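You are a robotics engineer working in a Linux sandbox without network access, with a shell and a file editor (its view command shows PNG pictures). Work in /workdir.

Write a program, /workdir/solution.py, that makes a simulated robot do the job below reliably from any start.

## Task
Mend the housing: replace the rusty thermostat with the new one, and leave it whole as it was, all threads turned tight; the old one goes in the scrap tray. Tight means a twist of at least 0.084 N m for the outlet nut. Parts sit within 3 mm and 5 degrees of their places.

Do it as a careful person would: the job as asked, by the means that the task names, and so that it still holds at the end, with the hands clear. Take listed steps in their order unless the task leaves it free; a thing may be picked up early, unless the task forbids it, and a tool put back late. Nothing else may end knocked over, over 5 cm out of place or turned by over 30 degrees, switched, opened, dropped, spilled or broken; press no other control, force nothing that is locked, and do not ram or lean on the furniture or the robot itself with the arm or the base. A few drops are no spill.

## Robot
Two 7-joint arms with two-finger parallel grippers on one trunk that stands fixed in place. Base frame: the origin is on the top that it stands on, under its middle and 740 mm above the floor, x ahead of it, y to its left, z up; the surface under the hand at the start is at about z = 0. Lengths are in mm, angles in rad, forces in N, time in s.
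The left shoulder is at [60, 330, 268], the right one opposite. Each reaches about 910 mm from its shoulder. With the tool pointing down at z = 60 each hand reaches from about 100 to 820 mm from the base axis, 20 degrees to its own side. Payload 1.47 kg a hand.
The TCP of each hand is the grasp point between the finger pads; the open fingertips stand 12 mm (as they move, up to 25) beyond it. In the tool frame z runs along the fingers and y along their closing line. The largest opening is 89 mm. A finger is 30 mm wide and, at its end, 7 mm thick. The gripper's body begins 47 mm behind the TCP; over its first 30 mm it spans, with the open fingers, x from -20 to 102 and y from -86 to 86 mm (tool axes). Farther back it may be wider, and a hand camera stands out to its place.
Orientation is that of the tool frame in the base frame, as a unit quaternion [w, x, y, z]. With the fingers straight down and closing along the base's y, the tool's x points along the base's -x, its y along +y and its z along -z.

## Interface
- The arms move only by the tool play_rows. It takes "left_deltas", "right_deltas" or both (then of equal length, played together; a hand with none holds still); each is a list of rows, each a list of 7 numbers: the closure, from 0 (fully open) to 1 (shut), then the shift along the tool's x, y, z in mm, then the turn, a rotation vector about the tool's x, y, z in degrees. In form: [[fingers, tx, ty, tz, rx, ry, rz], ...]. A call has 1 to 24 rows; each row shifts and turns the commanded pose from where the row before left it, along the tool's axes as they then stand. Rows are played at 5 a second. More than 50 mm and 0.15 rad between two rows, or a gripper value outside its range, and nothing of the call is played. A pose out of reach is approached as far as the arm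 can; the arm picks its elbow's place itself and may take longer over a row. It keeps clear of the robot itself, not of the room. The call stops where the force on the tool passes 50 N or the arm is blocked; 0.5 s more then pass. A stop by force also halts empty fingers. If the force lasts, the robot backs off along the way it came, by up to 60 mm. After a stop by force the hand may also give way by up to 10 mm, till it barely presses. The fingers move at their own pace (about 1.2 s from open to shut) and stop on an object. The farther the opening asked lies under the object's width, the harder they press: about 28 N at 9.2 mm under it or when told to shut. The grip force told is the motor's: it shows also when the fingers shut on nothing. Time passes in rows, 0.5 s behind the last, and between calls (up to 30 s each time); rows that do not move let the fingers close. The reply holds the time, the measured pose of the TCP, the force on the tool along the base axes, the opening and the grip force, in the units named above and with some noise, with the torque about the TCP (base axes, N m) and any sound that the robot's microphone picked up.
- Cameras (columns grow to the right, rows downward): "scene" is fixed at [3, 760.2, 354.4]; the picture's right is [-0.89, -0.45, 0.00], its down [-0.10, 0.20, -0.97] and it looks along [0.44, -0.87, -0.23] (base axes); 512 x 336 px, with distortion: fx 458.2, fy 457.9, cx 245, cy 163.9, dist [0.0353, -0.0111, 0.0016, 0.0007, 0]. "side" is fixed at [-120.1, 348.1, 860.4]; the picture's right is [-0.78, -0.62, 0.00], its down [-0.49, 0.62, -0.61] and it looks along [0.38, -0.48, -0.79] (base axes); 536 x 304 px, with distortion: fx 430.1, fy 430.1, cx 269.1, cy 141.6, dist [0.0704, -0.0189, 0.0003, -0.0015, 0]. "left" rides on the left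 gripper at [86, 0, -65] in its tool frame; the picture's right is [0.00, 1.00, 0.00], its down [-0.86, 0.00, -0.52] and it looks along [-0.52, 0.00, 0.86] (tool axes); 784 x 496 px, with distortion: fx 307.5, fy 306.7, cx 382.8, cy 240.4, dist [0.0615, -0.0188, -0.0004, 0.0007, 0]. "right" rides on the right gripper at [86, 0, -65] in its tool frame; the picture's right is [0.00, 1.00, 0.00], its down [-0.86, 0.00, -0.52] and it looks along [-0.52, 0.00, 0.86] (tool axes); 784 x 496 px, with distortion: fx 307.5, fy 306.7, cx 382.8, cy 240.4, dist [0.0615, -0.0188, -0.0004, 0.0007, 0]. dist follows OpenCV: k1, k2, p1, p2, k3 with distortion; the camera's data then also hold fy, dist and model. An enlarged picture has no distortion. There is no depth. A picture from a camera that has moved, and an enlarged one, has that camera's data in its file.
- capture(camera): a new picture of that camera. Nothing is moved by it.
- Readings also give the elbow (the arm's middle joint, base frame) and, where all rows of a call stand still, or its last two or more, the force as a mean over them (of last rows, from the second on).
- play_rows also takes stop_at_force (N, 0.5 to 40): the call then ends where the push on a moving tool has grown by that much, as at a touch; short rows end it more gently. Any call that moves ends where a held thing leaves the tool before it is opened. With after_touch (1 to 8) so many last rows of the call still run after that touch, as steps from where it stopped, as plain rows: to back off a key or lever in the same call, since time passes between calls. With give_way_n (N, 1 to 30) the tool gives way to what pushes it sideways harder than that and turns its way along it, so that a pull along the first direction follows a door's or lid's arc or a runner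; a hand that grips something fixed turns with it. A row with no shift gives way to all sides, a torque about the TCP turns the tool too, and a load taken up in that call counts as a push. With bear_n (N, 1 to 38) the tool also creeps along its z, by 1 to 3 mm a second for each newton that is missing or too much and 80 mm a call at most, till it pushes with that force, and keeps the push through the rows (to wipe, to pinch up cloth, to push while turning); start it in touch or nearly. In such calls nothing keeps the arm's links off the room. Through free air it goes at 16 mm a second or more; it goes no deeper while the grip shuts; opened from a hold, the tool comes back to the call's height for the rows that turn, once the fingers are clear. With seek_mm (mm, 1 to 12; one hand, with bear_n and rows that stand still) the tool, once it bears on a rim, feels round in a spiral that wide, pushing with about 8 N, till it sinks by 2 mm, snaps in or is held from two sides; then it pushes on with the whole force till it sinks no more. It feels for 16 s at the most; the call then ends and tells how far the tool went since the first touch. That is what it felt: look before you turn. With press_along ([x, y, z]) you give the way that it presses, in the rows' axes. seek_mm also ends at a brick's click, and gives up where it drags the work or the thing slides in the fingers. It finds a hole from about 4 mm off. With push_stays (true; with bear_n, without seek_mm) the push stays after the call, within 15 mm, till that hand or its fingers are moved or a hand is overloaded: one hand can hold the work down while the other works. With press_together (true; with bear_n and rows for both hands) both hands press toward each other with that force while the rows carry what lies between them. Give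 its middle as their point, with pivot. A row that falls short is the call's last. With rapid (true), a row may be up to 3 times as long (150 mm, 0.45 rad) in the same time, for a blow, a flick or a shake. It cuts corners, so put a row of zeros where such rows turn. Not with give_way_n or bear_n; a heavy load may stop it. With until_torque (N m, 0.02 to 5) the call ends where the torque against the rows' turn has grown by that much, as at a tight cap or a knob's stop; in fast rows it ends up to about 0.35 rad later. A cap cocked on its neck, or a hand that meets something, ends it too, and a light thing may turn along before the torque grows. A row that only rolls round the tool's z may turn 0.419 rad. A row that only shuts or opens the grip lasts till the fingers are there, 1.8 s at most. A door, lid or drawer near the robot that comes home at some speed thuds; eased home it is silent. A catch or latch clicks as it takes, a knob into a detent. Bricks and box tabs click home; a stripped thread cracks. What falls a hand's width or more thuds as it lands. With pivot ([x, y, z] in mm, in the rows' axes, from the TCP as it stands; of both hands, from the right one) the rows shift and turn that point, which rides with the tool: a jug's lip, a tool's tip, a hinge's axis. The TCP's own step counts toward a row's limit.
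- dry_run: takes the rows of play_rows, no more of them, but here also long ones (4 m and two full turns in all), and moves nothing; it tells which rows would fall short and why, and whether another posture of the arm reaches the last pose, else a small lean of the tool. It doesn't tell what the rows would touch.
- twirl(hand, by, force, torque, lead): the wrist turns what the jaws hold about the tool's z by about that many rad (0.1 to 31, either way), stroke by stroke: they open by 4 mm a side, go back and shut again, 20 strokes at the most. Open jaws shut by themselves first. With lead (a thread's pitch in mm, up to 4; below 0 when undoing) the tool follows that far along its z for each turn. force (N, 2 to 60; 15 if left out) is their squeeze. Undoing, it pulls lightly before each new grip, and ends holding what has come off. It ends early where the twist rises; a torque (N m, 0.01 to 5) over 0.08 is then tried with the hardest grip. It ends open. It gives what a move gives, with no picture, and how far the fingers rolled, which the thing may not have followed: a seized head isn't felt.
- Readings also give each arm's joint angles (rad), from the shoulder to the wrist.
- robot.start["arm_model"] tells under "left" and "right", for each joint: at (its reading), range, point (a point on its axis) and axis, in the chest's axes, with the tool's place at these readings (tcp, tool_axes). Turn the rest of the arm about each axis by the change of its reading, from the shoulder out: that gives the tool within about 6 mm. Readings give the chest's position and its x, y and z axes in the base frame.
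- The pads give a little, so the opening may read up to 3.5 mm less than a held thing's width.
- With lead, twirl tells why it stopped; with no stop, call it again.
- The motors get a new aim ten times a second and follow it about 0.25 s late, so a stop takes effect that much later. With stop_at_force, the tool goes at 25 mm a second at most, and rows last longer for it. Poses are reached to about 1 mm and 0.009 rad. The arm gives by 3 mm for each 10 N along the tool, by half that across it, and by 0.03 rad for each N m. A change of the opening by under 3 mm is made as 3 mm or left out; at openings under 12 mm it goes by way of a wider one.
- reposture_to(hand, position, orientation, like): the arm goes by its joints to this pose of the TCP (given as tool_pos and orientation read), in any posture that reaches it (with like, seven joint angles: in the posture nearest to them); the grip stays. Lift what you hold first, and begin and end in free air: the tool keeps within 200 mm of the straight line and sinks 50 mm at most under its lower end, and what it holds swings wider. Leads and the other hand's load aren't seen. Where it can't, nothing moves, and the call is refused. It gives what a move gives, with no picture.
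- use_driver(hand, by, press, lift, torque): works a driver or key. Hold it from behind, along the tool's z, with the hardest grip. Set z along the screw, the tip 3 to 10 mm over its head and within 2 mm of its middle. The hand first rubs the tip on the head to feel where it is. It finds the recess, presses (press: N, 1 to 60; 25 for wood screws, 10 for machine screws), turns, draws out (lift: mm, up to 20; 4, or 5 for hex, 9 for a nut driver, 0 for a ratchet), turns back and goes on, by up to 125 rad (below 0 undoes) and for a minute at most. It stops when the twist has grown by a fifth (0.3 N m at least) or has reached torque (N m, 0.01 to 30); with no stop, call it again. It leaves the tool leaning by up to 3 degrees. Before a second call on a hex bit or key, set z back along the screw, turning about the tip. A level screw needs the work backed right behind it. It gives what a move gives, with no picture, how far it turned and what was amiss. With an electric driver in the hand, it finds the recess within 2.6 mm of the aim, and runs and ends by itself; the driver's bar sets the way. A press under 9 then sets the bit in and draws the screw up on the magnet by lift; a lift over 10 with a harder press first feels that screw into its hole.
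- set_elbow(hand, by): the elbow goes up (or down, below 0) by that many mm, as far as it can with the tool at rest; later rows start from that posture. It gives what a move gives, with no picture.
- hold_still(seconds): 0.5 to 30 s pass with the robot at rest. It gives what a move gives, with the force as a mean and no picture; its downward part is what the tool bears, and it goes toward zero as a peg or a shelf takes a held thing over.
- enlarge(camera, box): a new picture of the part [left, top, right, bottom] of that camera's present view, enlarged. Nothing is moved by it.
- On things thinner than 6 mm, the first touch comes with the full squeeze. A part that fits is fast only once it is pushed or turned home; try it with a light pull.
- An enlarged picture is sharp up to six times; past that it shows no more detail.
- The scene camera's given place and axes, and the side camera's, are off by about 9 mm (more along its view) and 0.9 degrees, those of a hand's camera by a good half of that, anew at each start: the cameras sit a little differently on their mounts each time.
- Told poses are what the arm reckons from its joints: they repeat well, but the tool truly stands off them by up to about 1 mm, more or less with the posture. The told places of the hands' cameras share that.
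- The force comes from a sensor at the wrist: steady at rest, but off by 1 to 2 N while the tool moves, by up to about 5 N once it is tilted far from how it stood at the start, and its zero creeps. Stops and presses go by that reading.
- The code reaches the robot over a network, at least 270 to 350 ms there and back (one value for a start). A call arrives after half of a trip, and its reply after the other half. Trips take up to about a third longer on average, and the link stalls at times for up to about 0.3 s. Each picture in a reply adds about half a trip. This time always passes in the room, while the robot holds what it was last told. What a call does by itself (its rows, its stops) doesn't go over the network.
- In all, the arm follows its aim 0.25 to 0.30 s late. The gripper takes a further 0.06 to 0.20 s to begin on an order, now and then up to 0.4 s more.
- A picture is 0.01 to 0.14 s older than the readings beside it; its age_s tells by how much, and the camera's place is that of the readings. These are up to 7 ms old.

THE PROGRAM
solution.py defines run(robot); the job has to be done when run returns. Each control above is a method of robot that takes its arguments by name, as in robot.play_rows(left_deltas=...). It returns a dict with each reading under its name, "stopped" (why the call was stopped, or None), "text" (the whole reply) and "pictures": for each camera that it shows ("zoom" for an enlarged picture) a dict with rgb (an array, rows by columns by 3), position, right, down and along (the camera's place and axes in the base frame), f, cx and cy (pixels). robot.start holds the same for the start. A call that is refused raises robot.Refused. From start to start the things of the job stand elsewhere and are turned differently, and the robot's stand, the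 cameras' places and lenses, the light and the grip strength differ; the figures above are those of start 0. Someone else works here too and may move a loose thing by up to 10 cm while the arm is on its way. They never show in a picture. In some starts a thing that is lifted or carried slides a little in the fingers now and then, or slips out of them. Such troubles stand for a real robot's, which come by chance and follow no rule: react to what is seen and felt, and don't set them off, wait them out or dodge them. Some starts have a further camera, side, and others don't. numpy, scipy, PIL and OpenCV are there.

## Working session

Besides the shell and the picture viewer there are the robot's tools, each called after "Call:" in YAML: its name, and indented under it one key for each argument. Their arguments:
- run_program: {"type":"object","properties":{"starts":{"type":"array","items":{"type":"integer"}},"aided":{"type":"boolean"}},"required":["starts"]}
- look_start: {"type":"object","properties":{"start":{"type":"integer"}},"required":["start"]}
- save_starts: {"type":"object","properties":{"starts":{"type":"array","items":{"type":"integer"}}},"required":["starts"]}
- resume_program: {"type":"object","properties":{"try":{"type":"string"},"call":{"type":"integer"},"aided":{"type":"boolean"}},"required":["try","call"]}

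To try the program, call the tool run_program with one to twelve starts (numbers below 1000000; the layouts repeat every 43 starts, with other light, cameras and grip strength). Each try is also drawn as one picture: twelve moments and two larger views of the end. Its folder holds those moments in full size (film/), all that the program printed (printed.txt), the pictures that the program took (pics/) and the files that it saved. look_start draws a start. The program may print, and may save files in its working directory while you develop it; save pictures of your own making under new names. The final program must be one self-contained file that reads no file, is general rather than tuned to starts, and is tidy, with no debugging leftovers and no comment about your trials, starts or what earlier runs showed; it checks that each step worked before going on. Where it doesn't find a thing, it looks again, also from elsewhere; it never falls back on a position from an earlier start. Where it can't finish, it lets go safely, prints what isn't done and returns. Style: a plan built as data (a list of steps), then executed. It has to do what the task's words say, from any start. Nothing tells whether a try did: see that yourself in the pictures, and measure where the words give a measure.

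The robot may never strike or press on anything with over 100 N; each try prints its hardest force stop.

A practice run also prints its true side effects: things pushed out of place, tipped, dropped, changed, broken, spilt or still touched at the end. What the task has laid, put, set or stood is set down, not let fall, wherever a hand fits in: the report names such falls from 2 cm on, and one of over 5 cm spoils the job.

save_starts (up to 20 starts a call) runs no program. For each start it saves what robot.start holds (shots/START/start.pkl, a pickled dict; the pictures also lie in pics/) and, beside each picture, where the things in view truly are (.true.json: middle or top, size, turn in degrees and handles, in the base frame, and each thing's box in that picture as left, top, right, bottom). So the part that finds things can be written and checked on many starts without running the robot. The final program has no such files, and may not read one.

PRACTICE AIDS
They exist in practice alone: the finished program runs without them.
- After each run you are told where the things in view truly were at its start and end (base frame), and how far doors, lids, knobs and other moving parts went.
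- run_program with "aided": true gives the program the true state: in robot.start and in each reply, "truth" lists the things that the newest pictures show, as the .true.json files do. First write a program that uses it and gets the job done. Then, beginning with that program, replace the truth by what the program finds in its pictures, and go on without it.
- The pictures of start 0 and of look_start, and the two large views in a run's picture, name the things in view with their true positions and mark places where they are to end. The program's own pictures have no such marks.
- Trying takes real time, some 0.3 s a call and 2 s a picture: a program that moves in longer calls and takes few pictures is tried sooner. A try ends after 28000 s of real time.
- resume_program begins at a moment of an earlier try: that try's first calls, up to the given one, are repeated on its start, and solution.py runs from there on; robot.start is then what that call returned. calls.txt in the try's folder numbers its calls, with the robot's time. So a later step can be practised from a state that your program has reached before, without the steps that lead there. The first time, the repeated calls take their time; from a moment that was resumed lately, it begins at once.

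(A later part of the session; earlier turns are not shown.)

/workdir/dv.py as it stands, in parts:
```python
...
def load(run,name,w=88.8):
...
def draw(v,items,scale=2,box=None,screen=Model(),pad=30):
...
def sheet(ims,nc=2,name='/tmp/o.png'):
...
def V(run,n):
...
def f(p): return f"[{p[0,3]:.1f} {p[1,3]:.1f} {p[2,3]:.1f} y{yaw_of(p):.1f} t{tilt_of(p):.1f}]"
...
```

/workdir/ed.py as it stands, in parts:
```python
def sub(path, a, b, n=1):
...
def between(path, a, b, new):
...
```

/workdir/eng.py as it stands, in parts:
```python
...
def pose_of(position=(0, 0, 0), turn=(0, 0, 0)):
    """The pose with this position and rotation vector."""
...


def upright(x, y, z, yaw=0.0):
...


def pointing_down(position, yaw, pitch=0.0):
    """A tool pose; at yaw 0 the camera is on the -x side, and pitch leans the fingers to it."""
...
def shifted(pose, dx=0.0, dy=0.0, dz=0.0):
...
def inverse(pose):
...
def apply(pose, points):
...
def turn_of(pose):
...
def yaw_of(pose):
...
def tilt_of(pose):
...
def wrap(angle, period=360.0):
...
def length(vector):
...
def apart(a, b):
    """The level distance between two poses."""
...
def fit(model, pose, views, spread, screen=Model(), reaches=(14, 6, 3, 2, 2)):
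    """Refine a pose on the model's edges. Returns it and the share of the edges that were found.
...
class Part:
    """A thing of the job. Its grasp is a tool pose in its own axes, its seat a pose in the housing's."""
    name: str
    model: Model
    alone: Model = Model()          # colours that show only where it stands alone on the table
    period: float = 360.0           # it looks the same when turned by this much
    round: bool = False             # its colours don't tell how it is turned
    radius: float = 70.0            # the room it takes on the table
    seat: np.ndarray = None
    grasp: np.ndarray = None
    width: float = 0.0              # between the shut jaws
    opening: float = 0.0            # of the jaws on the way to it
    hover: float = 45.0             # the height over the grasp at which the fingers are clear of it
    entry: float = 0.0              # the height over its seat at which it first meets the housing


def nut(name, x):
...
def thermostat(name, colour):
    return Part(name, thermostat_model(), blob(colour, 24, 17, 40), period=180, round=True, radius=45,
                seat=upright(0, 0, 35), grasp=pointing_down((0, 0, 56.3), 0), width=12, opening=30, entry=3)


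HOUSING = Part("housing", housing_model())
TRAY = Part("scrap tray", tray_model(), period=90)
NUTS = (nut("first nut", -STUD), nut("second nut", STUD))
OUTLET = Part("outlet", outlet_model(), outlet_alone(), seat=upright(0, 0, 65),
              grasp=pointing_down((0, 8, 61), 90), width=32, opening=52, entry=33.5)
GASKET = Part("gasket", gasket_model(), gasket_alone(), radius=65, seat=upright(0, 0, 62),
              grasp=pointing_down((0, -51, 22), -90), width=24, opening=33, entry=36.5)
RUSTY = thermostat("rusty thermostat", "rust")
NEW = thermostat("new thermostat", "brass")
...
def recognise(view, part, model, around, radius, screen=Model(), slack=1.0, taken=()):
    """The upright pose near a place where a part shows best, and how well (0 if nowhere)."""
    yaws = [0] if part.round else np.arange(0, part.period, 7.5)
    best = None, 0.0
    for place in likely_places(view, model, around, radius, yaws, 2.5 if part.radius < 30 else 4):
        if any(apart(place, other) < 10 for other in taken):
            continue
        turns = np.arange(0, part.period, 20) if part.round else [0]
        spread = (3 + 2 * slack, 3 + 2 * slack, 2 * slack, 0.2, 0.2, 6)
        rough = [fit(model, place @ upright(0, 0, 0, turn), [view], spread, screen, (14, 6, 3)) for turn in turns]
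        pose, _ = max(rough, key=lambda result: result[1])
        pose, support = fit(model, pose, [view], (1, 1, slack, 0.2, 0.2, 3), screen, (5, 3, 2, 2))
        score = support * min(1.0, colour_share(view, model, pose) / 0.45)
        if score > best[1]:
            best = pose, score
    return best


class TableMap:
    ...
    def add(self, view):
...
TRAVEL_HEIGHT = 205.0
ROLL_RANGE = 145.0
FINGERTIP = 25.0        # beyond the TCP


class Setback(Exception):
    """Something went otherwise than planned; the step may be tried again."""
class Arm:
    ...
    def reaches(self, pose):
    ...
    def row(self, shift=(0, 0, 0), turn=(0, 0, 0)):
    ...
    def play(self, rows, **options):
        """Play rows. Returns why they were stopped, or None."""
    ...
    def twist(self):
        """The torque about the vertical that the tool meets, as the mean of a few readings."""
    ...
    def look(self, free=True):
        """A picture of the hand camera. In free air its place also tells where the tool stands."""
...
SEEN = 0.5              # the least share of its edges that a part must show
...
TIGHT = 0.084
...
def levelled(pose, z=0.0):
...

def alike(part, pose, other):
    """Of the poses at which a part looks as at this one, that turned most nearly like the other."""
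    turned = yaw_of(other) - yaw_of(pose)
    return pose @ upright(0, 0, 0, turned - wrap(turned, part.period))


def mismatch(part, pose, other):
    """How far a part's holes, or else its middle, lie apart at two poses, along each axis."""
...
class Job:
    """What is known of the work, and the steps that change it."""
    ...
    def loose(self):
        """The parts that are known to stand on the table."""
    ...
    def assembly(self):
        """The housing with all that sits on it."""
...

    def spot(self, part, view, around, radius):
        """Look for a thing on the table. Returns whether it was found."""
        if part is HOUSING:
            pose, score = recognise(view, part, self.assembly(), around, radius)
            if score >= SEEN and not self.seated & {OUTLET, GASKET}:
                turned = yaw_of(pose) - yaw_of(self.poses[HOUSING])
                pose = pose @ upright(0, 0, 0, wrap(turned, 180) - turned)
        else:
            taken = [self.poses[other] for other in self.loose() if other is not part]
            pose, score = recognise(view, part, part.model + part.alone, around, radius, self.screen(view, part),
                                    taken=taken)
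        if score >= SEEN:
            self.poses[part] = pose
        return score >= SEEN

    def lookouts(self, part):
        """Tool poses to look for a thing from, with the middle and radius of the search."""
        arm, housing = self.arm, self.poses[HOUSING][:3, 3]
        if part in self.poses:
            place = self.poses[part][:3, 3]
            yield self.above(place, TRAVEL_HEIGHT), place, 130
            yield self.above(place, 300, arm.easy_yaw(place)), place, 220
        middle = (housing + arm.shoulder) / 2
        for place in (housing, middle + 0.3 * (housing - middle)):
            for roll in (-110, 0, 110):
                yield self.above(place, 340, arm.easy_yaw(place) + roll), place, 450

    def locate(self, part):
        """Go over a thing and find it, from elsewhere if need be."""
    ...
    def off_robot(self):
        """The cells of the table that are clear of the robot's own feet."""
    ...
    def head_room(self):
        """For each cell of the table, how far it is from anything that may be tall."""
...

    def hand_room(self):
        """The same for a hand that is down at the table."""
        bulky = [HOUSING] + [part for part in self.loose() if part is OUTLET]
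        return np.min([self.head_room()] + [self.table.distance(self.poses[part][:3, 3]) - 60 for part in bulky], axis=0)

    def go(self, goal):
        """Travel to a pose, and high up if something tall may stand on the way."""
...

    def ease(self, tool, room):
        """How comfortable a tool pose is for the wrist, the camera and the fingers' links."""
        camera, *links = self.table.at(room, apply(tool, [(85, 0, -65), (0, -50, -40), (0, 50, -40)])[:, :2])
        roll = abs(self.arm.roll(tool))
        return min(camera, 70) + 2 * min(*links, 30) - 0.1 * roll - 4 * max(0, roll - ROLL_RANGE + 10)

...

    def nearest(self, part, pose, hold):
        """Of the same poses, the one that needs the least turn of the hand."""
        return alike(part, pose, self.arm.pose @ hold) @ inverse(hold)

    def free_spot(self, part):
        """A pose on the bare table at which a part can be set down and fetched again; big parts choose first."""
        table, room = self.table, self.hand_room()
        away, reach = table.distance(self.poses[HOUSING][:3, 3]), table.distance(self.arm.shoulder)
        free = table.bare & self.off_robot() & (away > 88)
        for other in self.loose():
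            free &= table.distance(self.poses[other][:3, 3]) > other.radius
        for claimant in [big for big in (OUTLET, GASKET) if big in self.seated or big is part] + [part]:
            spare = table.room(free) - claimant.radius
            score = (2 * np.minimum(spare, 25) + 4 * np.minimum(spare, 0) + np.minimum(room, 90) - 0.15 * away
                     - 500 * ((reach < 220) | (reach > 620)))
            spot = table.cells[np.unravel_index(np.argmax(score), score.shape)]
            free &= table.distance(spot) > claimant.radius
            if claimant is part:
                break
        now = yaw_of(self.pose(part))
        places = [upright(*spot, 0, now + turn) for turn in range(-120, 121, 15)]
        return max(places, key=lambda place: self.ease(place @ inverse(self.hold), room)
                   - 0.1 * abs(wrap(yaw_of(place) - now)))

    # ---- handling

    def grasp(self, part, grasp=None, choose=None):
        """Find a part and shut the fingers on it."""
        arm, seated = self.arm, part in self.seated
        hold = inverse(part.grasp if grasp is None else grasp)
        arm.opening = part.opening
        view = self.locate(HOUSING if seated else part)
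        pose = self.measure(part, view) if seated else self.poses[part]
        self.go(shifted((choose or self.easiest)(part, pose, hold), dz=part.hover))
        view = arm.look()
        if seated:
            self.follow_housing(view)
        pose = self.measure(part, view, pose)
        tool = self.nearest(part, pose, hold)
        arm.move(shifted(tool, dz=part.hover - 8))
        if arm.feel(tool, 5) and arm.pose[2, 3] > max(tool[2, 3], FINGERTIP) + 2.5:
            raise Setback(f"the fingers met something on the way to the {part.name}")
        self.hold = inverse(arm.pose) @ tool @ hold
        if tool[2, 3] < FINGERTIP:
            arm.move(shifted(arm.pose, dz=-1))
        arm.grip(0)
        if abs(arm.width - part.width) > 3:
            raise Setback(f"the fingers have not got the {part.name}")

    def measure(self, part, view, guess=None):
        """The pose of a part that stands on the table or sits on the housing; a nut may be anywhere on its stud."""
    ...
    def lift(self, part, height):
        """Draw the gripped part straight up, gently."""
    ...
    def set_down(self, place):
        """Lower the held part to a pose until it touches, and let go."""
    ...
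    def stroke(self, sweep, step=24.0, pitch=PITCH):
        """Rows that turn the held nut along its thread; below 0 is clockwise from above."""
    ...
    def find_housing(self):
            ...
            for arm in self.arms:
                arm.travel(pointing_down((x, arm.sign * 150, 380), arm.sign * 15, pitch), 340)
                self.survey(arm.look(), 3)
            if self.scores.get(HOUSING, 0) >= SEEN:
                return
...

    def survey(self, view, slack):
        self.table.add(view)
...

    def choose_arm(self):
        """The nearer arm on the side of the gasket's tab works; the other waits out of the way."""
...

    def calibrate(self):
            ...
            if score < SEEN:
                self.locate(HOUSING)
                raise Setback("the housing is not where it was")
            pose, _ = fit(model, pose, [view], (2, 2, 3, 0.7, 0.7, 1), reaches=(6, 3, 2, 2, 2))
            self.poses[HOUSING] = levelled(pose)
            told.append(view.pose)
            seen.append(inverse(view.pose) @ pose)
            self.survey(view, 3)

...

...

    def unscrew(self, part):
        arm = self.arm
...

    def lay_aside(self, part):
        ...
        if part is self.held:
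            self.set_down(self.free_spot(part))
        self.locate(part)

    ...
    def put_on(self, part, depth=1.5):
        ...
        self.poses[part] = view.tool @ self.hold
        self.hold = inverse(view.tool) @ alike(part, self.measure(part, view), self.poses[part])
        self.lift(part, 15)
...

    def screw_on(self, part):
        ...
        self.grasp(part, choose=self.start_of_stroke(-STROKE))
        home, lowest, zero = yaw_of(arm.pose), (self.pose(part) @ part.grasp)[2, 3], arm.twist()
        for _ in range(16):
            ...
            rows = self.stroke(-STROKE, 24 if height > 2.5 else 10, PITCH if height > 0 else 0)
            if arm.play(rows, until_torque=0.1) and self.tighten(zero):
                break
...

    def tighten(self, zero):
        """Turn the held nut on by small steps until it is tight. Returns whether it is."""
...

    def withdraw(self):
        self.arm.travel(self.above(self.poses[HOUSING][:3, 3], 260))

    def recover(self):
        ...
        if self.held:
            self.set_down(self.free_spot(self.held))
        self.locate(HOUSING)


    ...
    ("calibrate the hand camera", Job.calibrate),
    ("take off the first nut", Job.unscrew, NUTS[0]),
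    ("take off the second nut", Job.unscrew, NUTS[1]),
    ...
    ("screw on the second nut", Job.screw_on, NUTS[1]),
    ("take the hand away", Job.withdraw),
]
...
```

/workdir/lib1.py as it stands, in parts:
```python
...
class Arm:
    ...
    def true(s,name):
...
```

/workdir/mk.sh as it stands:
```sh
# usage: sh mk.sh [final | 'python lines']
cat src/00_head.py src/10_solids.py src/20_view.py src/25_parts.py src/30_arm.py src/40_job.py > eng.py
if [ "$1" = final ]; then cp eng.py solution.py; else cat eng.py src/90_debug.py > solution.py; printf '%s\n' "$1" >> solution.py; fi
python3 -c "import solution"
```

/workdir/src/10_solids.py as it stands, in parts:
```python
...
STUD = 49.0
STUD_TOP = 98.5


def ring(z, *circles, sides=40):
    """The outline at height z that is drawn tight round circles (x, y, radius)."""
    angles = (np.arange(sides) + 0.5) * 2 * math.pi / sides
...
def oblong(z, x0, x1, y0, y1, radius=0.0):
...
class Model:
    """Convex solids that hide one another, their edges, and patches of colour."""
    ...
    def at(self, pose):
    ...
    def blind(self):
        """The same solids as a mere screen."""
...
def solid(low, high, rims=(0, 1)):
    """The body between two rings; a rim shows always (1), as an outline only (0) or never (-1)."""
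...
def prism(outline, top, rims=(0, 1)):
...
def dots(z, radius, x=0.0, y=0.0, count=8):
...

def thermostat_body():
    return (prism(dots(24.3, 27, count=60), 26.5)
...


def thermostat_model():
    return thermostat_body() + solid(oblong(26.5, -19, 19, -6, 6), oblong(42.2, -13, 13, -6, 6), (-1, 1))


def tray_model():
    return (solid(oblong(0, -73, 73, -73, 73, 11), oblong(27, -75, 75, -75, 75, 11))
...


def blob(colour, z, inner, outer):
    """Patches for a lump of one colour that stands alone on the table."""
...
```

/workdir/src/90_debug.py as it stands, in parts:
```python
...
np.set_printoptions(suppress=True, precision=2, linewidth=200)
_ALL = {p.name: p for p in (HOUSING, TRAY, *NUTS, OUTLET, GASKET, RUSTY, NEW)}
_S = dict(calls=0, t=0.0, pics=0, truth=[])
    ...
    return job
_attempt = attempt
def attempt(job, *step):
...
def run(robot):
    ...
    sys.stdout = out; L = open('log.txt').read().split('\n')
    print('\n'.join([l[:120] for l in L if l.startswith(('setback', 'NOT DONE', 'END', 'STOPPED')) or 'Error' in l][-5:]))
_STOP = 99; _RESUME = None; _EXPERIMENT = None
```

View /tmp/o.png

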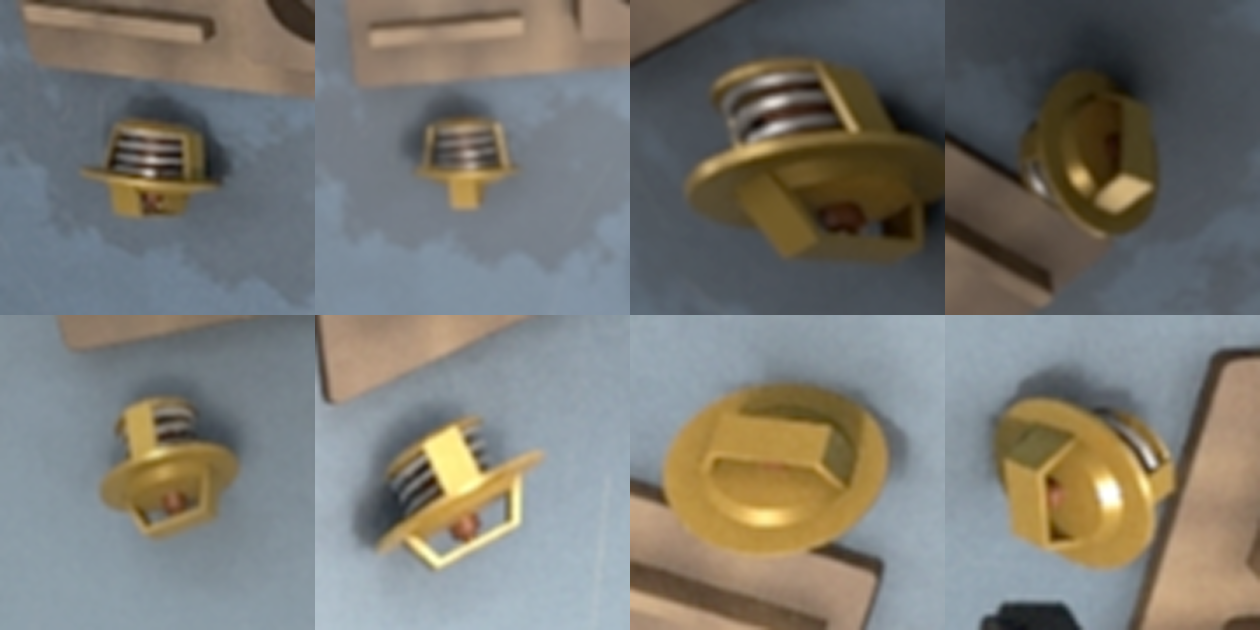

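```bash
cd /workdir && python3 - <<'E'
import json,glob,numpy as np,math
for s in range(33):
    T={}
    for g in glob.glob(f'shots/{s}/pics/*.true.json'):
        for t in json.load(open(g))['things']:
            if 'centre' in t: T[t['name']]=t
    h=T.get('water outlet'); n=T.get('new thermostat'); b=T.get('spares board')
    if not h or not n: print(s,'?',list(T)); continue
    y=math.radians(h['yaw']); R=np.array([[math.cos(y),math.sin(y)],[-math.sin(y),math.cos(y)]])
    o=np.array(h['centre'][:2])-R.T@[0,16]
    print(f"{s}:{o.round().astype(int)} uv{(R@(np.array(n['centre'][:2])-o)).round().astype(int)} z{n['centre'][2]:.0f} t{n['tilt']}",b and (R@(np.array(b['centre'][:2])-o)).round().astype(int),end=' | ')
E
```

```text
0:[230  50] uv[-125   82] z21 t0 [-290   10] | 1:[450  30] uv[-177   51] z21 t0 [-290   10] | 2:[500  30] uv[-162  -53] z21 t0 [-290   10] | 3:[550  30] uv[-131  -40] z21 t0 [-290   10] | 4:[550  30] uv[-134   92] z21 t0 [-290   10] | 5:[230  50] uv[-152  -33] z21 t0 [-290   10] | 6:[230  50] uv[-116  100] z21 t0 [-290   10] | 7:[550  30] uv[-319  197] z21 t0 [-290   10] | 8:[230  50] uv[-148   20] z21 t0 [-290   10] | 9:[230  50] uv[-119  134] z21 t0 [-290   10] | 10:[500  30] uv[-152   33] z21 t0 [-290   10] | 11:[230  50] uv[-152   -5] z21 t0 [-290   10] | 12:[500  30] uv[-160   77] z21 t0 [-290   10] | 13:[230  50] uv[-137   83] z21 t0 [-290   10] | 14:[230  50] uv[-78 128] z21 t0 [-290   10] | 15:[550  30] uv[-131  -44] z21 t0 [-290   10] | 16:[550  30] uv[ -27 -131] z21 t0 [-290   10] | 17:[450  30] uv[-120  -97] z21 t0 [-290   10] | 18:[230  50] uv[-150  103] z21 t0 [-290   10] | 19:[500  30] uv[-107  137] z21 t0 [-290   10] | 20:[550  30] uv[ -89 -155] z22 t64 [-185 -120] | 21:[550  30] uv[-136  -92] z21 t0 [-290   10] | 22:[550  30]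 uv[-302  227] z21 t0 [-290   10] | 23:[450  30] uv[-150   53] z21 t0 [-290   10] | 24:[450  30] uv[-155  109] z21 t0 [-290   10] | 25:[230  50] uv[-153   33] z21 t0 [-290   10] | 26:[450  30] uv[-125   58] z21 t0 [-290   10] | 27:[450  30] uv[-180  175] z21 t0 [-290   10] | 28:[230  50] uv[-26 122] z21 t0 [-290   10] | 29:[230  50] uv[-162  161] z21 t0 [-290   10] | 30:[230  50] uv[-174  102] z21 t0 [-290   10] | 31:[450  30] uv[-187   67] z22 t64 [-301   91] | 32:[550  30] uv[-301  224] z21 t0 [-290   10] | 
```

View /workdir/runs/019_start1/film.png

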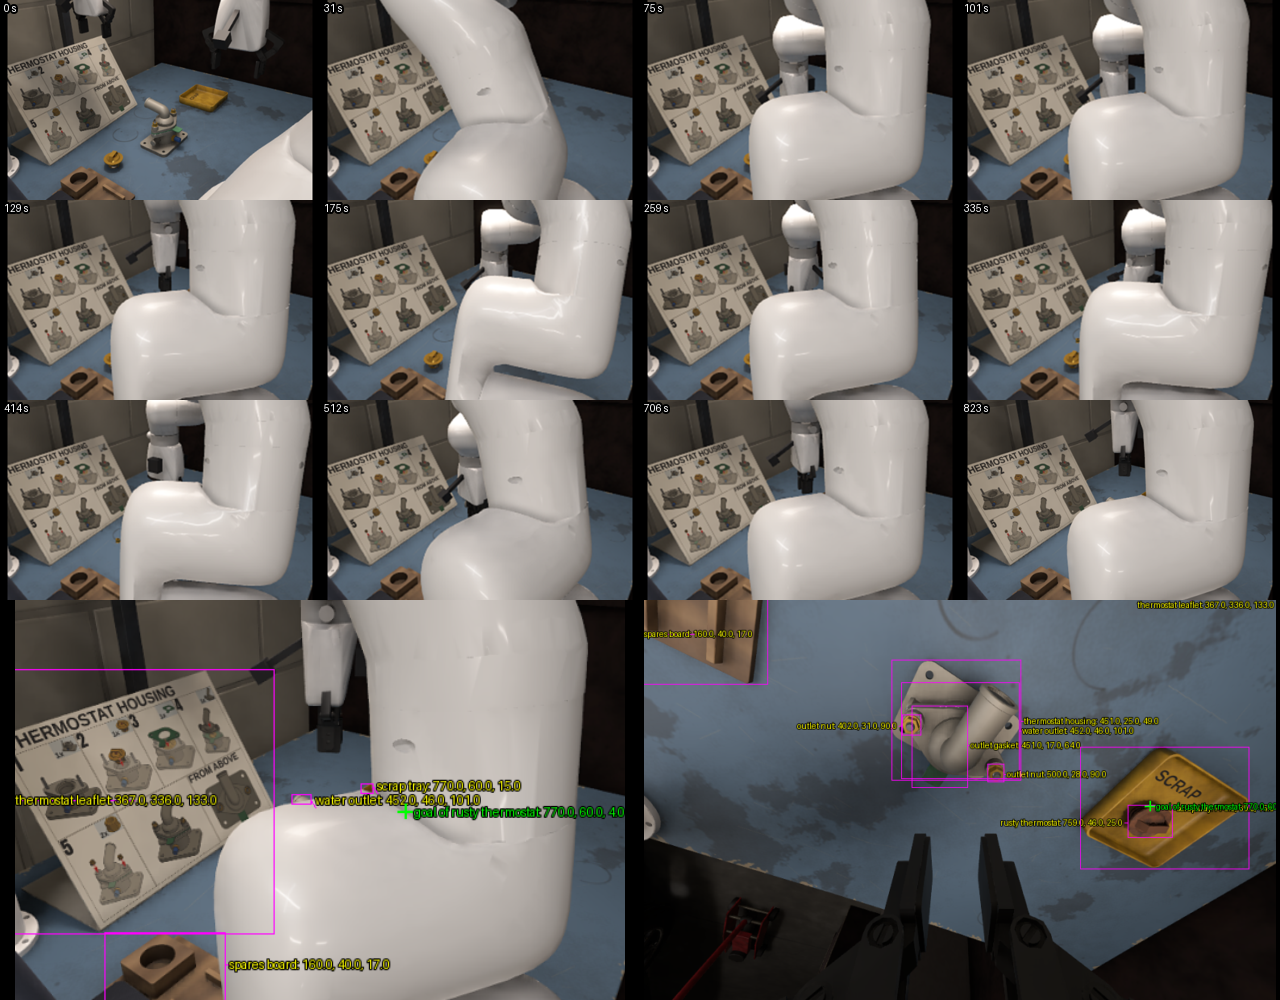

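```bash
cd /workdir && python3 - <<'E'
from ed import *
sub('S','''def thermostat_model():''','''def fallen_model():
    """A thermostat that rests on its rim and its foot, the bridge toward x and turned any way."""
    return (thermostat_body() + prism(dots(0, 16, count=32), 1.5)).at(FALLEN)


def thermostat_model():''')
sub('S','STUD_TOP = 98.5\n','''STUD_TOP = 98.5
FALLEN_TILT = 64.0
FALLEN_RIM = (0, 0, 24.8)
FALLEN = pose_of(FALLEN_RIM, (0, FALLEN_TILT, 0)) @ pose_of((0, 0, -25.4))
''')
sub('P','''    entry: float = 0.0              # the height over its seat at which it first meets the housing
''','''    entry: float = 0.0              # the height over its seat at which it first meets the housing
    fallen: "Part" = None           # the same thing when it lies on its side
''')
sub('P','''    return Part(name, thermostat_model(), blob(colour, 24, 17, 40), period=180, round=True, radius=45,
''','''    fallen = Part("fallen " + name, fallen_model(), blob(colour, 24, 12, 42), round=True, width=54, opening=72)
    return Part(name, thermostat_model(), blob(colour, 24, 17, 40), period=180, round=True, radius=45, fallen=fallen,
''')
sub('D','_ALL = {p.name: p for p in (HOUSING, TRAY, *NUTS, OUTLET, GASKET, RUSTY, NEW)}','_ALL = {p.name: p for p in (HOUSING, TRAY, *NUTS, OUTLET, GASKET, RUSTY, NEW, NEW.fallen, RUSTY.fallen)}')
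E
sh mk.sh ''; cat > t14.py <<'E'
from dv import *
import glob,re,time
ims=[]
for run in ('012_start20','012_start31','012_start22','012_start30'):
    for n in sorted(int(re.findall(r'v(\d+)',g)[-1]) for g in glob.glob(f'runs/{run}/v*.pkl')):
        v=V(run,n); t=[x for x in v.truth if 'new' in x['name']]
        if not t: continue
        t=t[0]; out=[]; t0=time.time()
        for P in (NEW,NEW.fallen):
            p,s=recognise(v,P,P.model+P.alone,(450,0),480,slack=3); out.append(f'{f(p) if p is not None else None} {s:.2f}')
        print(run[4:],n,t['centre'][:2],t['tilt'],*out,round(time.time()-t0,1))
        if t['tilt'] and p is not None and length(v.eye-t['centre'])<400: ims.append(draw(v,[(P.model,p)],pad=12))
sheet(ims[:4],4)
E
python3 t14.py
```

```text
start20 3 [461.0, -125.0] 64 [798.4 102.6 -0.9 y-10.5 t0.0] 0.42 [473.0 -130.3 -3.8 y-4.0 t0.0] 0.81 1.0
start20 5 [461.0, -125.0] 64 [923.3 -4.6 -1.0 y79.7 t0.0] 0.36 [467.5 -130.1 -2.8 y-4.8 t0.0] 0.71 1.0
start20 8 [461.0, -125.0] 64 [471.4 -126.0 -14.6 y61.0 t0.0] 0.33 [468.7 -131.0 -16.4 y-3.1 t0.1] 0.51 1.0
start20 10 [461.0, -125.0] 64 [456.3 -129.9 -11.3 y156.6 t0.1] 0.43 [454.9 -133.0 -17.0 y-0.5 t0.1] 0.66 1.1
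start20 12 [461.0, -125.0] 64 [811.3 108.5 -1.1 y164.8 t0.1] 0.28 [834.2 117.5 3.6 y76.9 t0.0] 0.53 1.0
start31 2 [263.0, 97.0] 64 [265.1 99.2 -10.3 y32.5 t0.0] 0.43 [267.1 100.1 -19.2 y21.8 t0.0] 0.57 1.0
start31 7 [263.0, 97.0] 64 [830.0 4.8 0.5 y24.3 t0.0] 0.41 [527.3 140.3 4.8 y20.6 t0.1] 0.50 1.0
start31 10 [263.0, 97.0] 64 [828.4 6.0 -3.1 y101.6 t0.0] 0.42 [686.8 77.6 2.5 y20.0 t0.0] 0.23 1.0
start31 12 [263.0, 97.0] 64 [245.7 99.9 -8.3 y96.6 t0.0] 0.34 [262.5 99.9 -3.7 y23.5 t0.1] 0.77 1.0
start31 14 [263.0, 97.0] 64 [260.2 99.2 -12.2 y13.1 t0.0] 0.38 [267.6 106.3 -8.3 y18.5 t0.1] 0.60 1.0
start22 2 [248.0, 257.0] 0 [255.5 253.8 2.0 y99.9 t0.1] 0.98 [254.8 254.4 -2.0 y-156.3 t0.0] 0.54 1.0
start22 4 [248.0, 257.0] 0 [238.4 262.5 0.2 y100.9 t0.1] 0.72 [241.5 264.9 -9.1 y-125.0 t0.0] 0.43 1.0
start22 7 [248.0, 257.0] 0 [792.9 24.9 0.1 y17.8 t0.0] 0.20 [804.5 19.6 3.7 y137.2 t0.1] 0.29 1.0
start22 9 [248.0, 257.0] 0 [249.1 258.7 -1.9 y100.7 t0.0] 0.60 [260.1 265.2 3.1 y-130.4 t0.0] 0.37 1.0
start22 11 [248.0, 257.0] 0 [809.4 107.1 3.1 y160.4 t0.0] 0.26 [850.9 112.9 9.4 y73.0 t0.1] 0.52 1.1
start30 2 [332.0, 224.0] 0 [333.3 231.8 4.0 y139.7 t0.0] 0.91 [336.6 232.5 -5.8 y-78.8 t0.0] 0.58 1.2
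start30 4 [332.0, 224.0] 0 [337.5 230.2 -0.5 y134.9 t0.1] 0.88 [332.5 -218.8 -0.3 y1.8 t0.0] 0.52 1.1
start30 7 [332.0, 224.0] 0 [335.1 232.0 -0.8 y135.6 t0.1] 0.80 [318.6 -202.6 16.6 y-9.8 t0.0] 0.43 1.0
start30 9 [332.0, 224.0] 0 [323.7 226.1 -2.2 y135.8 t0.1] 0.86 [320.5 210.8 5.0 y-100.1 t0.0] 0.49 1.0
start30 11 [332.0, 224.0] 0 [214.1 -240.9 -12.3 y141.2 t0.1] 0.25 [205.6 -341.3 6.2 y-154.9 t0.0] 0.50 0.9
```

View /tmp/o.png

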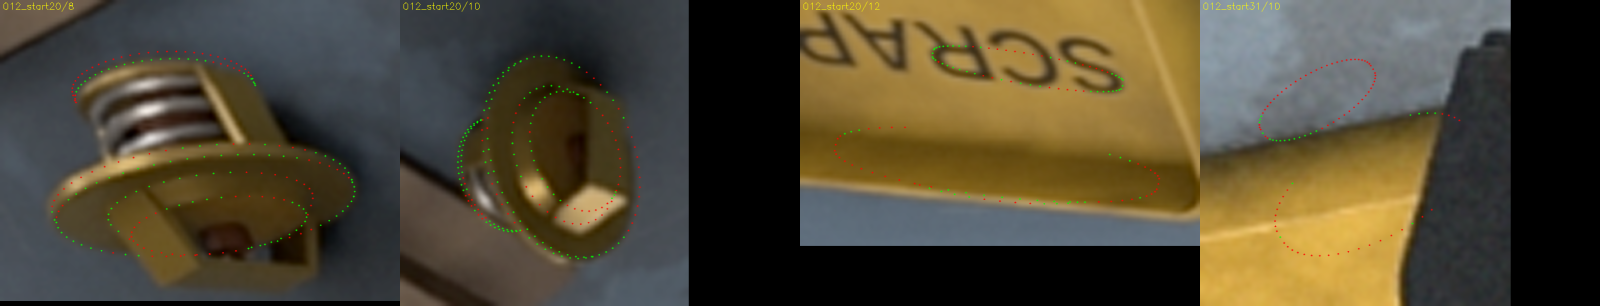

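```bash
cd /workdir && cat > t15.py <<'E'
from dv import *
D=[]
for run,n,x,y,a in (('012_start20',8,461,-125,-3),('012_start20',10,461,-125,-3),('012_start31',12,263,97,22),('012_start31',14,263,97,22),('012_start20',3,461,-125,-3),('012_start20',5,461,-125,-3),('012_start31',2,263,97,22),('012_start31',7,263,97,22)):
    D.append((V(run,n),upright(x+3,y,0,a)))
def model(rf,zf,z0,dome):
    m=prism(dots(z0,27,count=60),26.5)+prism(dots(0,14,count=24),24.3).blind()+prism(dots(0,rf,count=32),zf)
    d=solid(dots(26.5,18.6,count=40),dots(30.5,16,count=40),(1,1))
    return (m+(d if dome else d.blind())).at(FALLEN)
def ev(x,show=False):
    m=model(*x); R=[]
    for v,p in D:
        q,s=fit(m,p,[v],(6,6,1,.2,.2,5),reaches=(14,6,3,2,2)); R.append(fit(m,q,[v],(2,2,4,.2,.2,3),reaches=(3,2,2,2)))
    print(x,np.round([s for p,s in R],2),round(np.mean([s for p,s in R]),3),np.round([p[2,3] for p,s in R]),np.round([yaw_of(p) for p,s in R]))
    if show: sheet([draw(v,[(m,p)],pad=10) for (v,_),(p,s) in zip(D[:4],R)],4)
for x in ([16,1.5,24.3,1],[16,1.5,24.3,0],[15,1.5,24.3,0],[15,2.5,24.3,0],[14,2,24.3,0],[15,2,25,0],[15,2,24,0],[16,2.5,24.3,0],[17,2,24.3,0]): ev(x)
ev([15,2,24.3,0],True)
E
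python3 t15.py
```

```text
[16, 1.5, 24.3, 1] [0.32 0.51 0.74 0.56 0.72 0.7  0.46 0.4 ] 0.55 [-1. -2. -3. -2. -1. -1. -0. -0.] [ 8.  1. 24. 17. -5. -4. 29. 36.]
[16, 1.5, 24.3, 0] [0.4  0.52 0.84 0.6  0.72 0.71 0.44 0.47] 0.588 [-0. -1. -3. -2. -0. -1. -0. -0.] [ 7.  1. 25. 16. -5. -5. 28. 16.]
[15, 1.5, 24.3, 0] [0.38 0.49 0.83 0.72 0.7  0.71 0.54 0.55] 0.617 [-1. -1. -2. -3. -0. -0. -5. -1.] [ 9. -2. 25. 21. -5. -4. 22. 22.]
[15, 2.5, 24.3, 0] [0.37 0.53 0.83 0.68 0.75 0.69 0.6  0.53] 0.623 [-0. -1. -2. -2. -0. -0. -4. -0.] [12. -4. 25. 22. -4. -4. 22. 21.]
[14, 2, 24.3, 0] [0.34 0.52 0.85 0.72 0.78 0.72 0.6  0.56] 0.638 [-0. -1. -3. -3. -0. -0. -4. -1.] [ 9. -5. 25. 22. -4. -4. 21. 21.]
[15, 2, 25, 0] [0.3  0.52 0.88 0.75 0.69 0.69 0.58 0.55] 0.621 [-0. -1. -3. -3.  0. -0. -5. -1.] [11. -2. 25. 20. -1. -4. 22. 22.]
[15, 2, 24, 0] [0.35 0.54 0.83 0.71 0.63 0.76 0.59 0.55] 0.621 [ 0. -1. -3. -3. -0. -0. -5. -0.] [13. -3. 25. 22.  2. -4. 22. 21.]
[16, 2.5, 24.3, 0] [0.36 0.5  0.85 0.69 0.67 0.64 0.57 0.49] 0.595 [-1. -1. -3. -4. -1. -0. -6.  0.] [ 8.  1. 25. 21. -3. -6. 23. 21.]
[17, 2, 24.3, 0] [0.3  0.47 0.86 0.47 0.7  0.66 0.42 0.3 ] 0.522 [ 0. -1. -3. -1. -0. -1. -0. -0.] [11.  3. 24. 14. -4. -5. 29. 13.]
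[15, 2, 24.3, 0] [0.33 0.49 0.83 0.74 0.77 0.73 0.61 0.55] 0.632 [ 0. -1. -2. -3. -0. -0. -5. -1.] [12. -4. 25. 21. -5. -4. 22. 22.]
```

View /tmp/o.png

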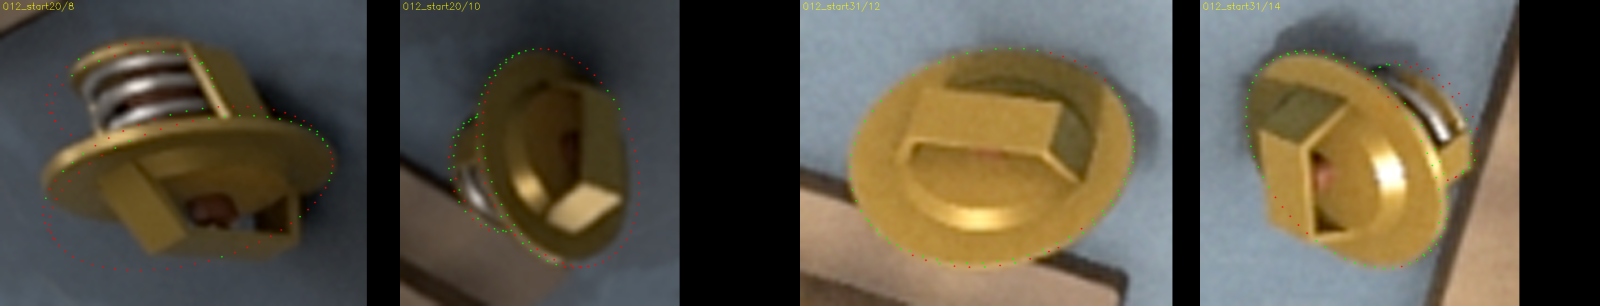

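```bash
cd /workdir && python3 - <<'E'
from ed import *
between('S','def thermostat_body():','def tray_model','''def thermostat_model():
    return (prism(dots(24.3, 27, count=60), 26.5) + prism(dots(0, 16, count=24), 24.3).blind()
            + solid(dots(26.5, 18.6, count=40), dots(30.5, 16, count=40), (1, 1))
            + solid(oblong(26.5, -19, 19, -6, 6), oblong(42.2, -13, 13, -6, 6), (-1, 1)))


def fallen_model():
    """A thermostat that rests on its rim and its foot; its bridge points to x and may be turned any way."""
    return (prism(dots(24.3, 27, count=60), 26.5) + prism(dots(0, 14.3, count=32), 2)
            + prism(dots(2, 14, count=16), 38).blind()).at(FALLEN)


''')
sub('P','''        if any(apart(place, other) < 10 for other in taken):''','''        if any(apart(place, other) < near for other, near in taken):''')
sub('P','''    """The upright pose near a place where a part shows best, and how well (0 if nowhere)."""''','''    """The upright pose near a place where a part shows best, and how well (0 if nowhere).

    taken lists poses of things that look alike, each with the distance to keep from it."""''')
between('J','    def spot(self','    def lookouts(','''    def sightings(self, part, view, around, radius, slack=1.0):
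        """How well a picture shows a loose thing, its pose, and whether upright or fallen; best first."""
        taken = [(self.poses[nut], 10) for nut in self.loose() if nut in NUTS and nut is not part]
        if part is not TRAY and TRAY in self.poses:
            taken.append((self.poses[TRAY], 90))
        screen = self.screen(view, part) if HOUSING in self.poses else Model()
        found = [(*recognise(view, form, form.model + form.alone, around, radius, screen, slack, taken), form)
                 for form in (part, part.fallen) if form]
        return max(found, key=lambda sighting: sighting[1] - 0.1 * (sighting[2] is not part))

    def spot(self, part, view, around, radius, slack=1.0, least=SEEN):
        """Look for a thing on the table. Returns how well it showed, or 0."""
        form = part
        if part is HOUSING:
            pose, score = recognise(view, part, self.assembly(), around, radius, slack=slack)
            if score >= least and not self.seated & {OUTLET, GASKET}:
                pose = alike(pose, self.poses[HOUSING], 180)
        else:
            pose, score, form = self.sightings(part, view, around, radius, slack)
        if score < least:
            return 0
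        self.poses.pop(part.fallen, None)
        self.poses[part] = self.poses[form] = levelled(pose)
        return score

''')
sub('J','''        """How well a picture shows a loose thing, its pose, and whether upright or fallen; best first."""''','''        """Where a picture shows a loose thing best, how well, and whether upright or fallen."""''')
sub('J','def sightings(','def sighting(')
sub('J','self.sightings(','self.sighting(')
sub('J','key=lambda sighting: sighting[1] - 0.1 * (sighting[2] is not part))','key=lambda entry: entry[1] - 0.1 * (entry[2] is not part))')
sub('J','''def alike(part, pose, other):
    """Of the poses at which a part looks as at this one, that turned most nearly like the other."""''','''def alike(pose, other, period):
    """The pose turned by whole periods until it stands most nearly like the other."""''')
sub('J','wrap(turned, part.period))\n\n\ndef mism','wrap(turned, period))\n\n\ndef mism')
sub('J','alike(part, pose, self.arm.pose @ hold)','alike(pose, self.arm.pose @ hold, part.period)')
sub('J','alike(part, self.measure(part, view), self.poses[part])','alike(self.measure(part, view), self.poses[part], part.period)')
between('J','    def survey(self','    def choose_arm','''    def survey(self, view):
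        """Note the bare table in a picture, and the things that it shows better than any before."""
        self.table.add(view)
        for part in (TRAY, NEW) if self.arm else (HOUSING, TRAY, NEW):
            best = self.scores.get(part, SEEN)
            score = self.spot(part, view, (450, 0), 480, slack=3, least=best)
            if score:
                self.scores[part] = score

''')
sub('J','self.survey(arm.look(), 3)','self.survey(arm.look())')
sub('J','self.survey(view, 3)','self.survey(view)')
sub('J','if self.scores.get(HOUSING, 0) >= SEEN:','if HOUSING in self.poses:')
between('J','    def hand_room(self','    def go(','''    def obstacles(self):
        """For each kind of thing in the hand's way, how far each cell is from it, and its height."""
        table, outlet_on = self.table, OUTLET in self.seated
        found = [(self.head_room(), 300), (table.room(table.bare), 32), (np.zeros(table.SHAPE), 0),
                 (table.distance(self.poses[HOUSING][:3, 3]) - 60, 138 if outlet_on else STUD_TOP)]
        if OUTLET in self.loose():
            found.append((table.distance(self.poses[OUTLET][:3, 3]) - 60, 75))
        return [(np.maximum(distance, 0), height) for distance, height in found]

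''')
between('J','    def ease(self','    def nearest(','''    def ease(self, tool, obstacles):
        """How comfortable a tool pose is for the arm, and how clear the hand keeps of things."""
        balls, roll = apply(tool, HAND[:, :3]), abs(self.arm.roll(tool))
        gaps = np.min([np.hypot(self.table.at(distance, balls[:, :2]), np.maximum(balls[:, 2] - height, 0))
                       for distance, height in obstacles], axis=0) - HAND[:, 3]
        return (np.minimum(gaps, 30).sum() + 3 * np.minimum(gaps, 0).sum() - 0.1 * roll
                - 5 * max(0, roll - EASY_ROLL) - 500 * (not self.arm.reaches(shifted(tool, dz=45))))

    def easiest(self, part, pose, hold):
        """Of the tool poses that have a part at a pose or one that looks the same, the easiest."""
        obstacles = self.obstacles()
        tools = [pose @ upright(0, 0, 0, turn) @ inverse(hold) for turn in np.arange(0, 360, part.period)]
        return max(tools, key=lambda tool: self.ease(tool, obstacles))

''')
sub('A','ROLL_RANGE = 145.0\n','EASY_ROLL = 135.0\n')
sub('A','FINGERTIP = 25.0        # beyond the TCP','''FINGERTIP = 25.0        # beyond the TCP
HAND = np.array([(88, 0, -68, 25), (0, -50, -40, 20), (0, 50, -40, 20), (0, 0, -100, 42), (0, 0, -190, 60)],
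                float)  # balls that fill the camera, the fingers' links and the wrist, in tool axes''')
between('J','    def free_spot(self','    # ---- handling','''    def free_spot(self, part):
        """A place on the bare table where a part can be set down and fetched again; big parts choose first."""
        table = self.table
        away, reach = table.distance(self.poses[HOUSING][:3, 3]), table.distance(self.arm.shoulder)
        room = np.min([distance for distance, height in self.obstacles() if height > 50], axis=0)
        free = table.bare & self.off_robot() & (away > 88)
        for other in self.loose():
            free &= table.distance(self.poses[other][:3, 3]) > other.radius
        for claimant in [big for big in (OUTLET, GASKET) if big in self.seated or big is part] + [part]:
            spare = table.room(free) - claimant.radius
            score = (2 * np.minimum(spare, 25) + 4 * np.minimum(spare, 0) + np.minimum(room, 90) - 0.15 * away
                     - 500 * ((reach < 220) | (reach > 620)))
            spot = table.cells[np.unravel_index(np.argmax(score), score.shape)]
            free &= table.distance(spot) > claimant.radius
            if claimant is part:
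                return spot

    def best_turn(self, spot, hold, obstacles):
        """The easiest pose to set a held thing down in at a spot, and how easy it is."""
        now = yaw_of(self.arm.pose @ hold)
        places = [upright(*spot, 0, now + turn) for turn in range(-180, 180, 15)]
        rated = [(self.ease(place @ inverse(hold), obstacles) - 0.1 * abs(wrap(yaw_of(place) - now)), place)
                 for place in places]
        return max(rated, key=lambda entry: entry[0])

    def put_away(self):
        """Set the held part down on the bare table."""
        _, place = self.best_turn(self.free_spot(self.held), self.hold, self.obstacles())
        self.set_down(place)

''')
sub('J','self.set_down(self.free_spot(part))','self.put_away()')
sub('J','self.set_down(self.free_spot(self.held))','self.put_away()')
sub('J','''        pose = self.measure(part, view) if seated else self.poses[part]
''','''        if part.fallen in self.poses:
            raise Setback(f"the {part.name} lies on its side")
        pose = self.measure(part, view) if seated else self.poses[part]
''')
sub('J','''    def unscrew(self, part):''','''    def stand_up(self, part):
        """Find a thermostat; if it lies on its side, pinch its rim and swing it onto its foot."""
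        self.locate(part)
        fallen = part.fallen
        if fallen not in self.poses:
            return
        obstacles, spot = self.obstacles(), self.free_spot(fallen)

        def merit(grasp):
            hold = inverse(grasp) @ FALLEN
            strain = 0.01 * ((180 - tilt_of(grasp)) ** 2 + (180 - tilt_of(hold)) ** 2)
            return self.ease(self.poses[fallen] @ grasp, obstacles) + self.best_turn(spot, hold, obstacles)[0] - strain

        grasps = [pointing_down(FALLEN_RIM, yaw, pitch) @ pose_of((0, 0, -13))
                  for yaw, pitches in ((180, (-5, -15, -25)), (0, (40, 50, 60))) for pitch in pitches]
        self.grasp(fallen, max(grasps, key=merit))
        self.lift(fallen, 25)
        _, place = self.best_turn(spot, self.hold @ FALLEN, obstacles)
        self.set_down(place @ inverse(FALLEN))
        del self.poses[fallen]
        self.poses[part] = place
        self.locate(part)
        if fallen in self.poses:
            raise Setback(f"the {part.name} has fallen over again")

    def unscrew(self, part):''')
sub('J','''        self.locate(HOUSING)


def leaning''','''        self.locate(HOUSING)
        for part in (NEW, RUSTY):
            if part.fallen in self.poses:
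                self.stand_up(part)


def leaning''')
sub('J','''    ("take off the first nut"''','''    ("find the new thermostat and stand it up", Job.stand_up, NEW),
    ("take off the first nut"''')
# tightening
sub('J','''home, lowest, zero = yaw_of(arm.pose), (self.pose(part) @ part.grasp)[2, 3], arm.twist()''','''home, lowest = yaw_of(arm.pose), (self.pose(part) @ part.grasp)[2, 3] + 1''')
sub('J','self.tighten(zero)','self.tighten()')
between('J','    def tighten(self','    def withdraw','''    def tighten(self):
        """Turn the held nut on by small steps until it is tight, or its corners spread the jaws.

        A light push keeps the housing from turning along. Returns whether the nut is tight."""
        arm, twists = self.arm, []
        arm.play([arm.row((0, 0, 1.5))])
        for _ in range(16):
            arm.play(self.stroke(-3, 1))
            twists.append(arm.twist())
            if len(twists) > 1 and (min(twists[-2:]) > 1.5 * TIGHT or arm.width > 14.1):
                break
        arm.play([arm.row((0, 0, -1.5))])
        print("twists", np.round(twists, 3))
        return max(map(min, zip(twists, twists[1:]))) > 1.15 * TIGHT

''')
sub('J','''    ("take the hand away"''','''    ("check that the first nut is still tight", Job.screw_on, NUTS[0]),
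    ("take the hand away"''')
sub('D','''_attempt = attempt''','''_fh = Job.follow_hold
def _dfh(self, view):
    h = self.hold; _fh(self, view); d = inverse(h) @ self.hold
    if length(d[:3, 3]) > 2 or length(turn_of(d)) > 3: print('SLIDE', self.held.name, d[:3, 3], turn_of(d))
Job.follow_hold = _dfh
_attempt = attempt''')
sub('D',"('setback', 'NOT DONE', 'END', 'STOPPED')","('setback', 'NOT DONE', 'END', 'STOPPED', 'SLIDE')")
E
sh mk.sh '_STOP=4'
```

```text
(no output)
```

Call:
run_program:
  starts: [20,31]
  aided: true

```text
start 20: the program ran to its end; ended at 92 s after 42 calls; force stops 0; side effects: none; picture: runs/020_start20/film.png
truly, at the start (base frame, mm): new thermostat middle [461.0, -125.0, 22.0], turned 21.0 degrees; outlet gasket middle [550.0, 18.0, 64.0], turned 0.0 degrees; water outlet middle [550.0, 46.0, 102.0], turned 0.0 degrees; outlet nut middle [501.0, 30.0, 90.0], turned 0.0 degrees; outlet nut middle [599.0, 30.0, 90.0], turned 0.0 degrees; scrap tray top [870.0, 60.0, 4.0], turned 0.0 degrees; spares board middle [365.0, -90.0, 17.0], turned -1.0 degrees; thermostat leaflet middle [660.0, 304.0, 133.0], turned 10.0 degrees; thermostat housing middle [550.0, 26.0, 49.0], turned 0.0 degrees
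truly, at the end (base frame, mm): new thermostat middle [552.0, -270.0, 21.0], turned 4.0 degrees; outlet gasket middle [550.0, 18.0, 64.0], turned 0.0 degrees; water outlet middle [550.0, 46.0, 102.0], turned 0.0 degrees; outlet nut middle [501.0, 30.0, 90.0], turned 0.0 degrees; outlet nut middle [599.0, 30.0, 90.0], turned 0.0 degrees; scrap tray top [870.0, 60.0, 4.0], turned 0.0 degrees; spares board middle [365.0, -90.0, 17.0], turned -1.0 degrees; thermostat housing middle [550.0, 26.0, 49.0], turned 0.0 degrees
STOPPED HERE 42
END 91.6 42 pics 14 cpu 20.246410967

start 31: the program ran to its end; ended at 78 s after 33 calls; force stops 0; side effects: none; picture: runs/020_start31/film.png
truly, at the start (base frame, mm): new thermostat middle [263.0, 97.0, 22.0], turned -63.0 degrees; outlet gasket middle [450.0, 18.0, 64.0], turned 0.0 degrees; water outlet middle [450.0, 46.0, 102.0], turned 0.0 degrees; outlet nut middle [401.0, 30.0, 90.0], turned 0.0 degrees; outlet nut middle [499.0, 30.0, 90.0], turned 0.0 degrees; scrap tray top [770.0, 60.0, 4.0], turned 0.0 degrees; thermostat leaflet middle [485.0, 303.0, 133.0], turned -8.0 degrees; thermostat housing middle [450.0, 26.0, 49.0], turned 0.0 degrees; spares board middle [149.0, 121.0, 17.0], turned 17.0 degrees
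truly, at the end (base frame, mm): new thermostat middle [300.0, -75.0, 21.0], turned -42.0 degrees; outlet gasket middle [450.0, 18.0, 64.0], turned 0.0 degrees; water outlet middle [450.0, 46.0, 102.0], turned 0.0 degrees; outlet nut middle [401.0, 30.0, 90.0], turned 0.0 degrees; outlet nut middle [499.0, 30.0, 90.0], turned 0.0 degrees; scrap tray top [770.0, 60.0, 4.0], turned 0.0 degrees; thermostat housing middle [450.0, 26.0, 49.0], turned 0.0 degrees; spares board middle [149.0, 121.0, 17.0], turned 17.0 degrees; thermostat leaflet middle [485.0, 303.0, 133.0], turned -8.0 degrees
STOPPED HERE 33
END 77.8 33 pics 10 cpu 17.283891962
```

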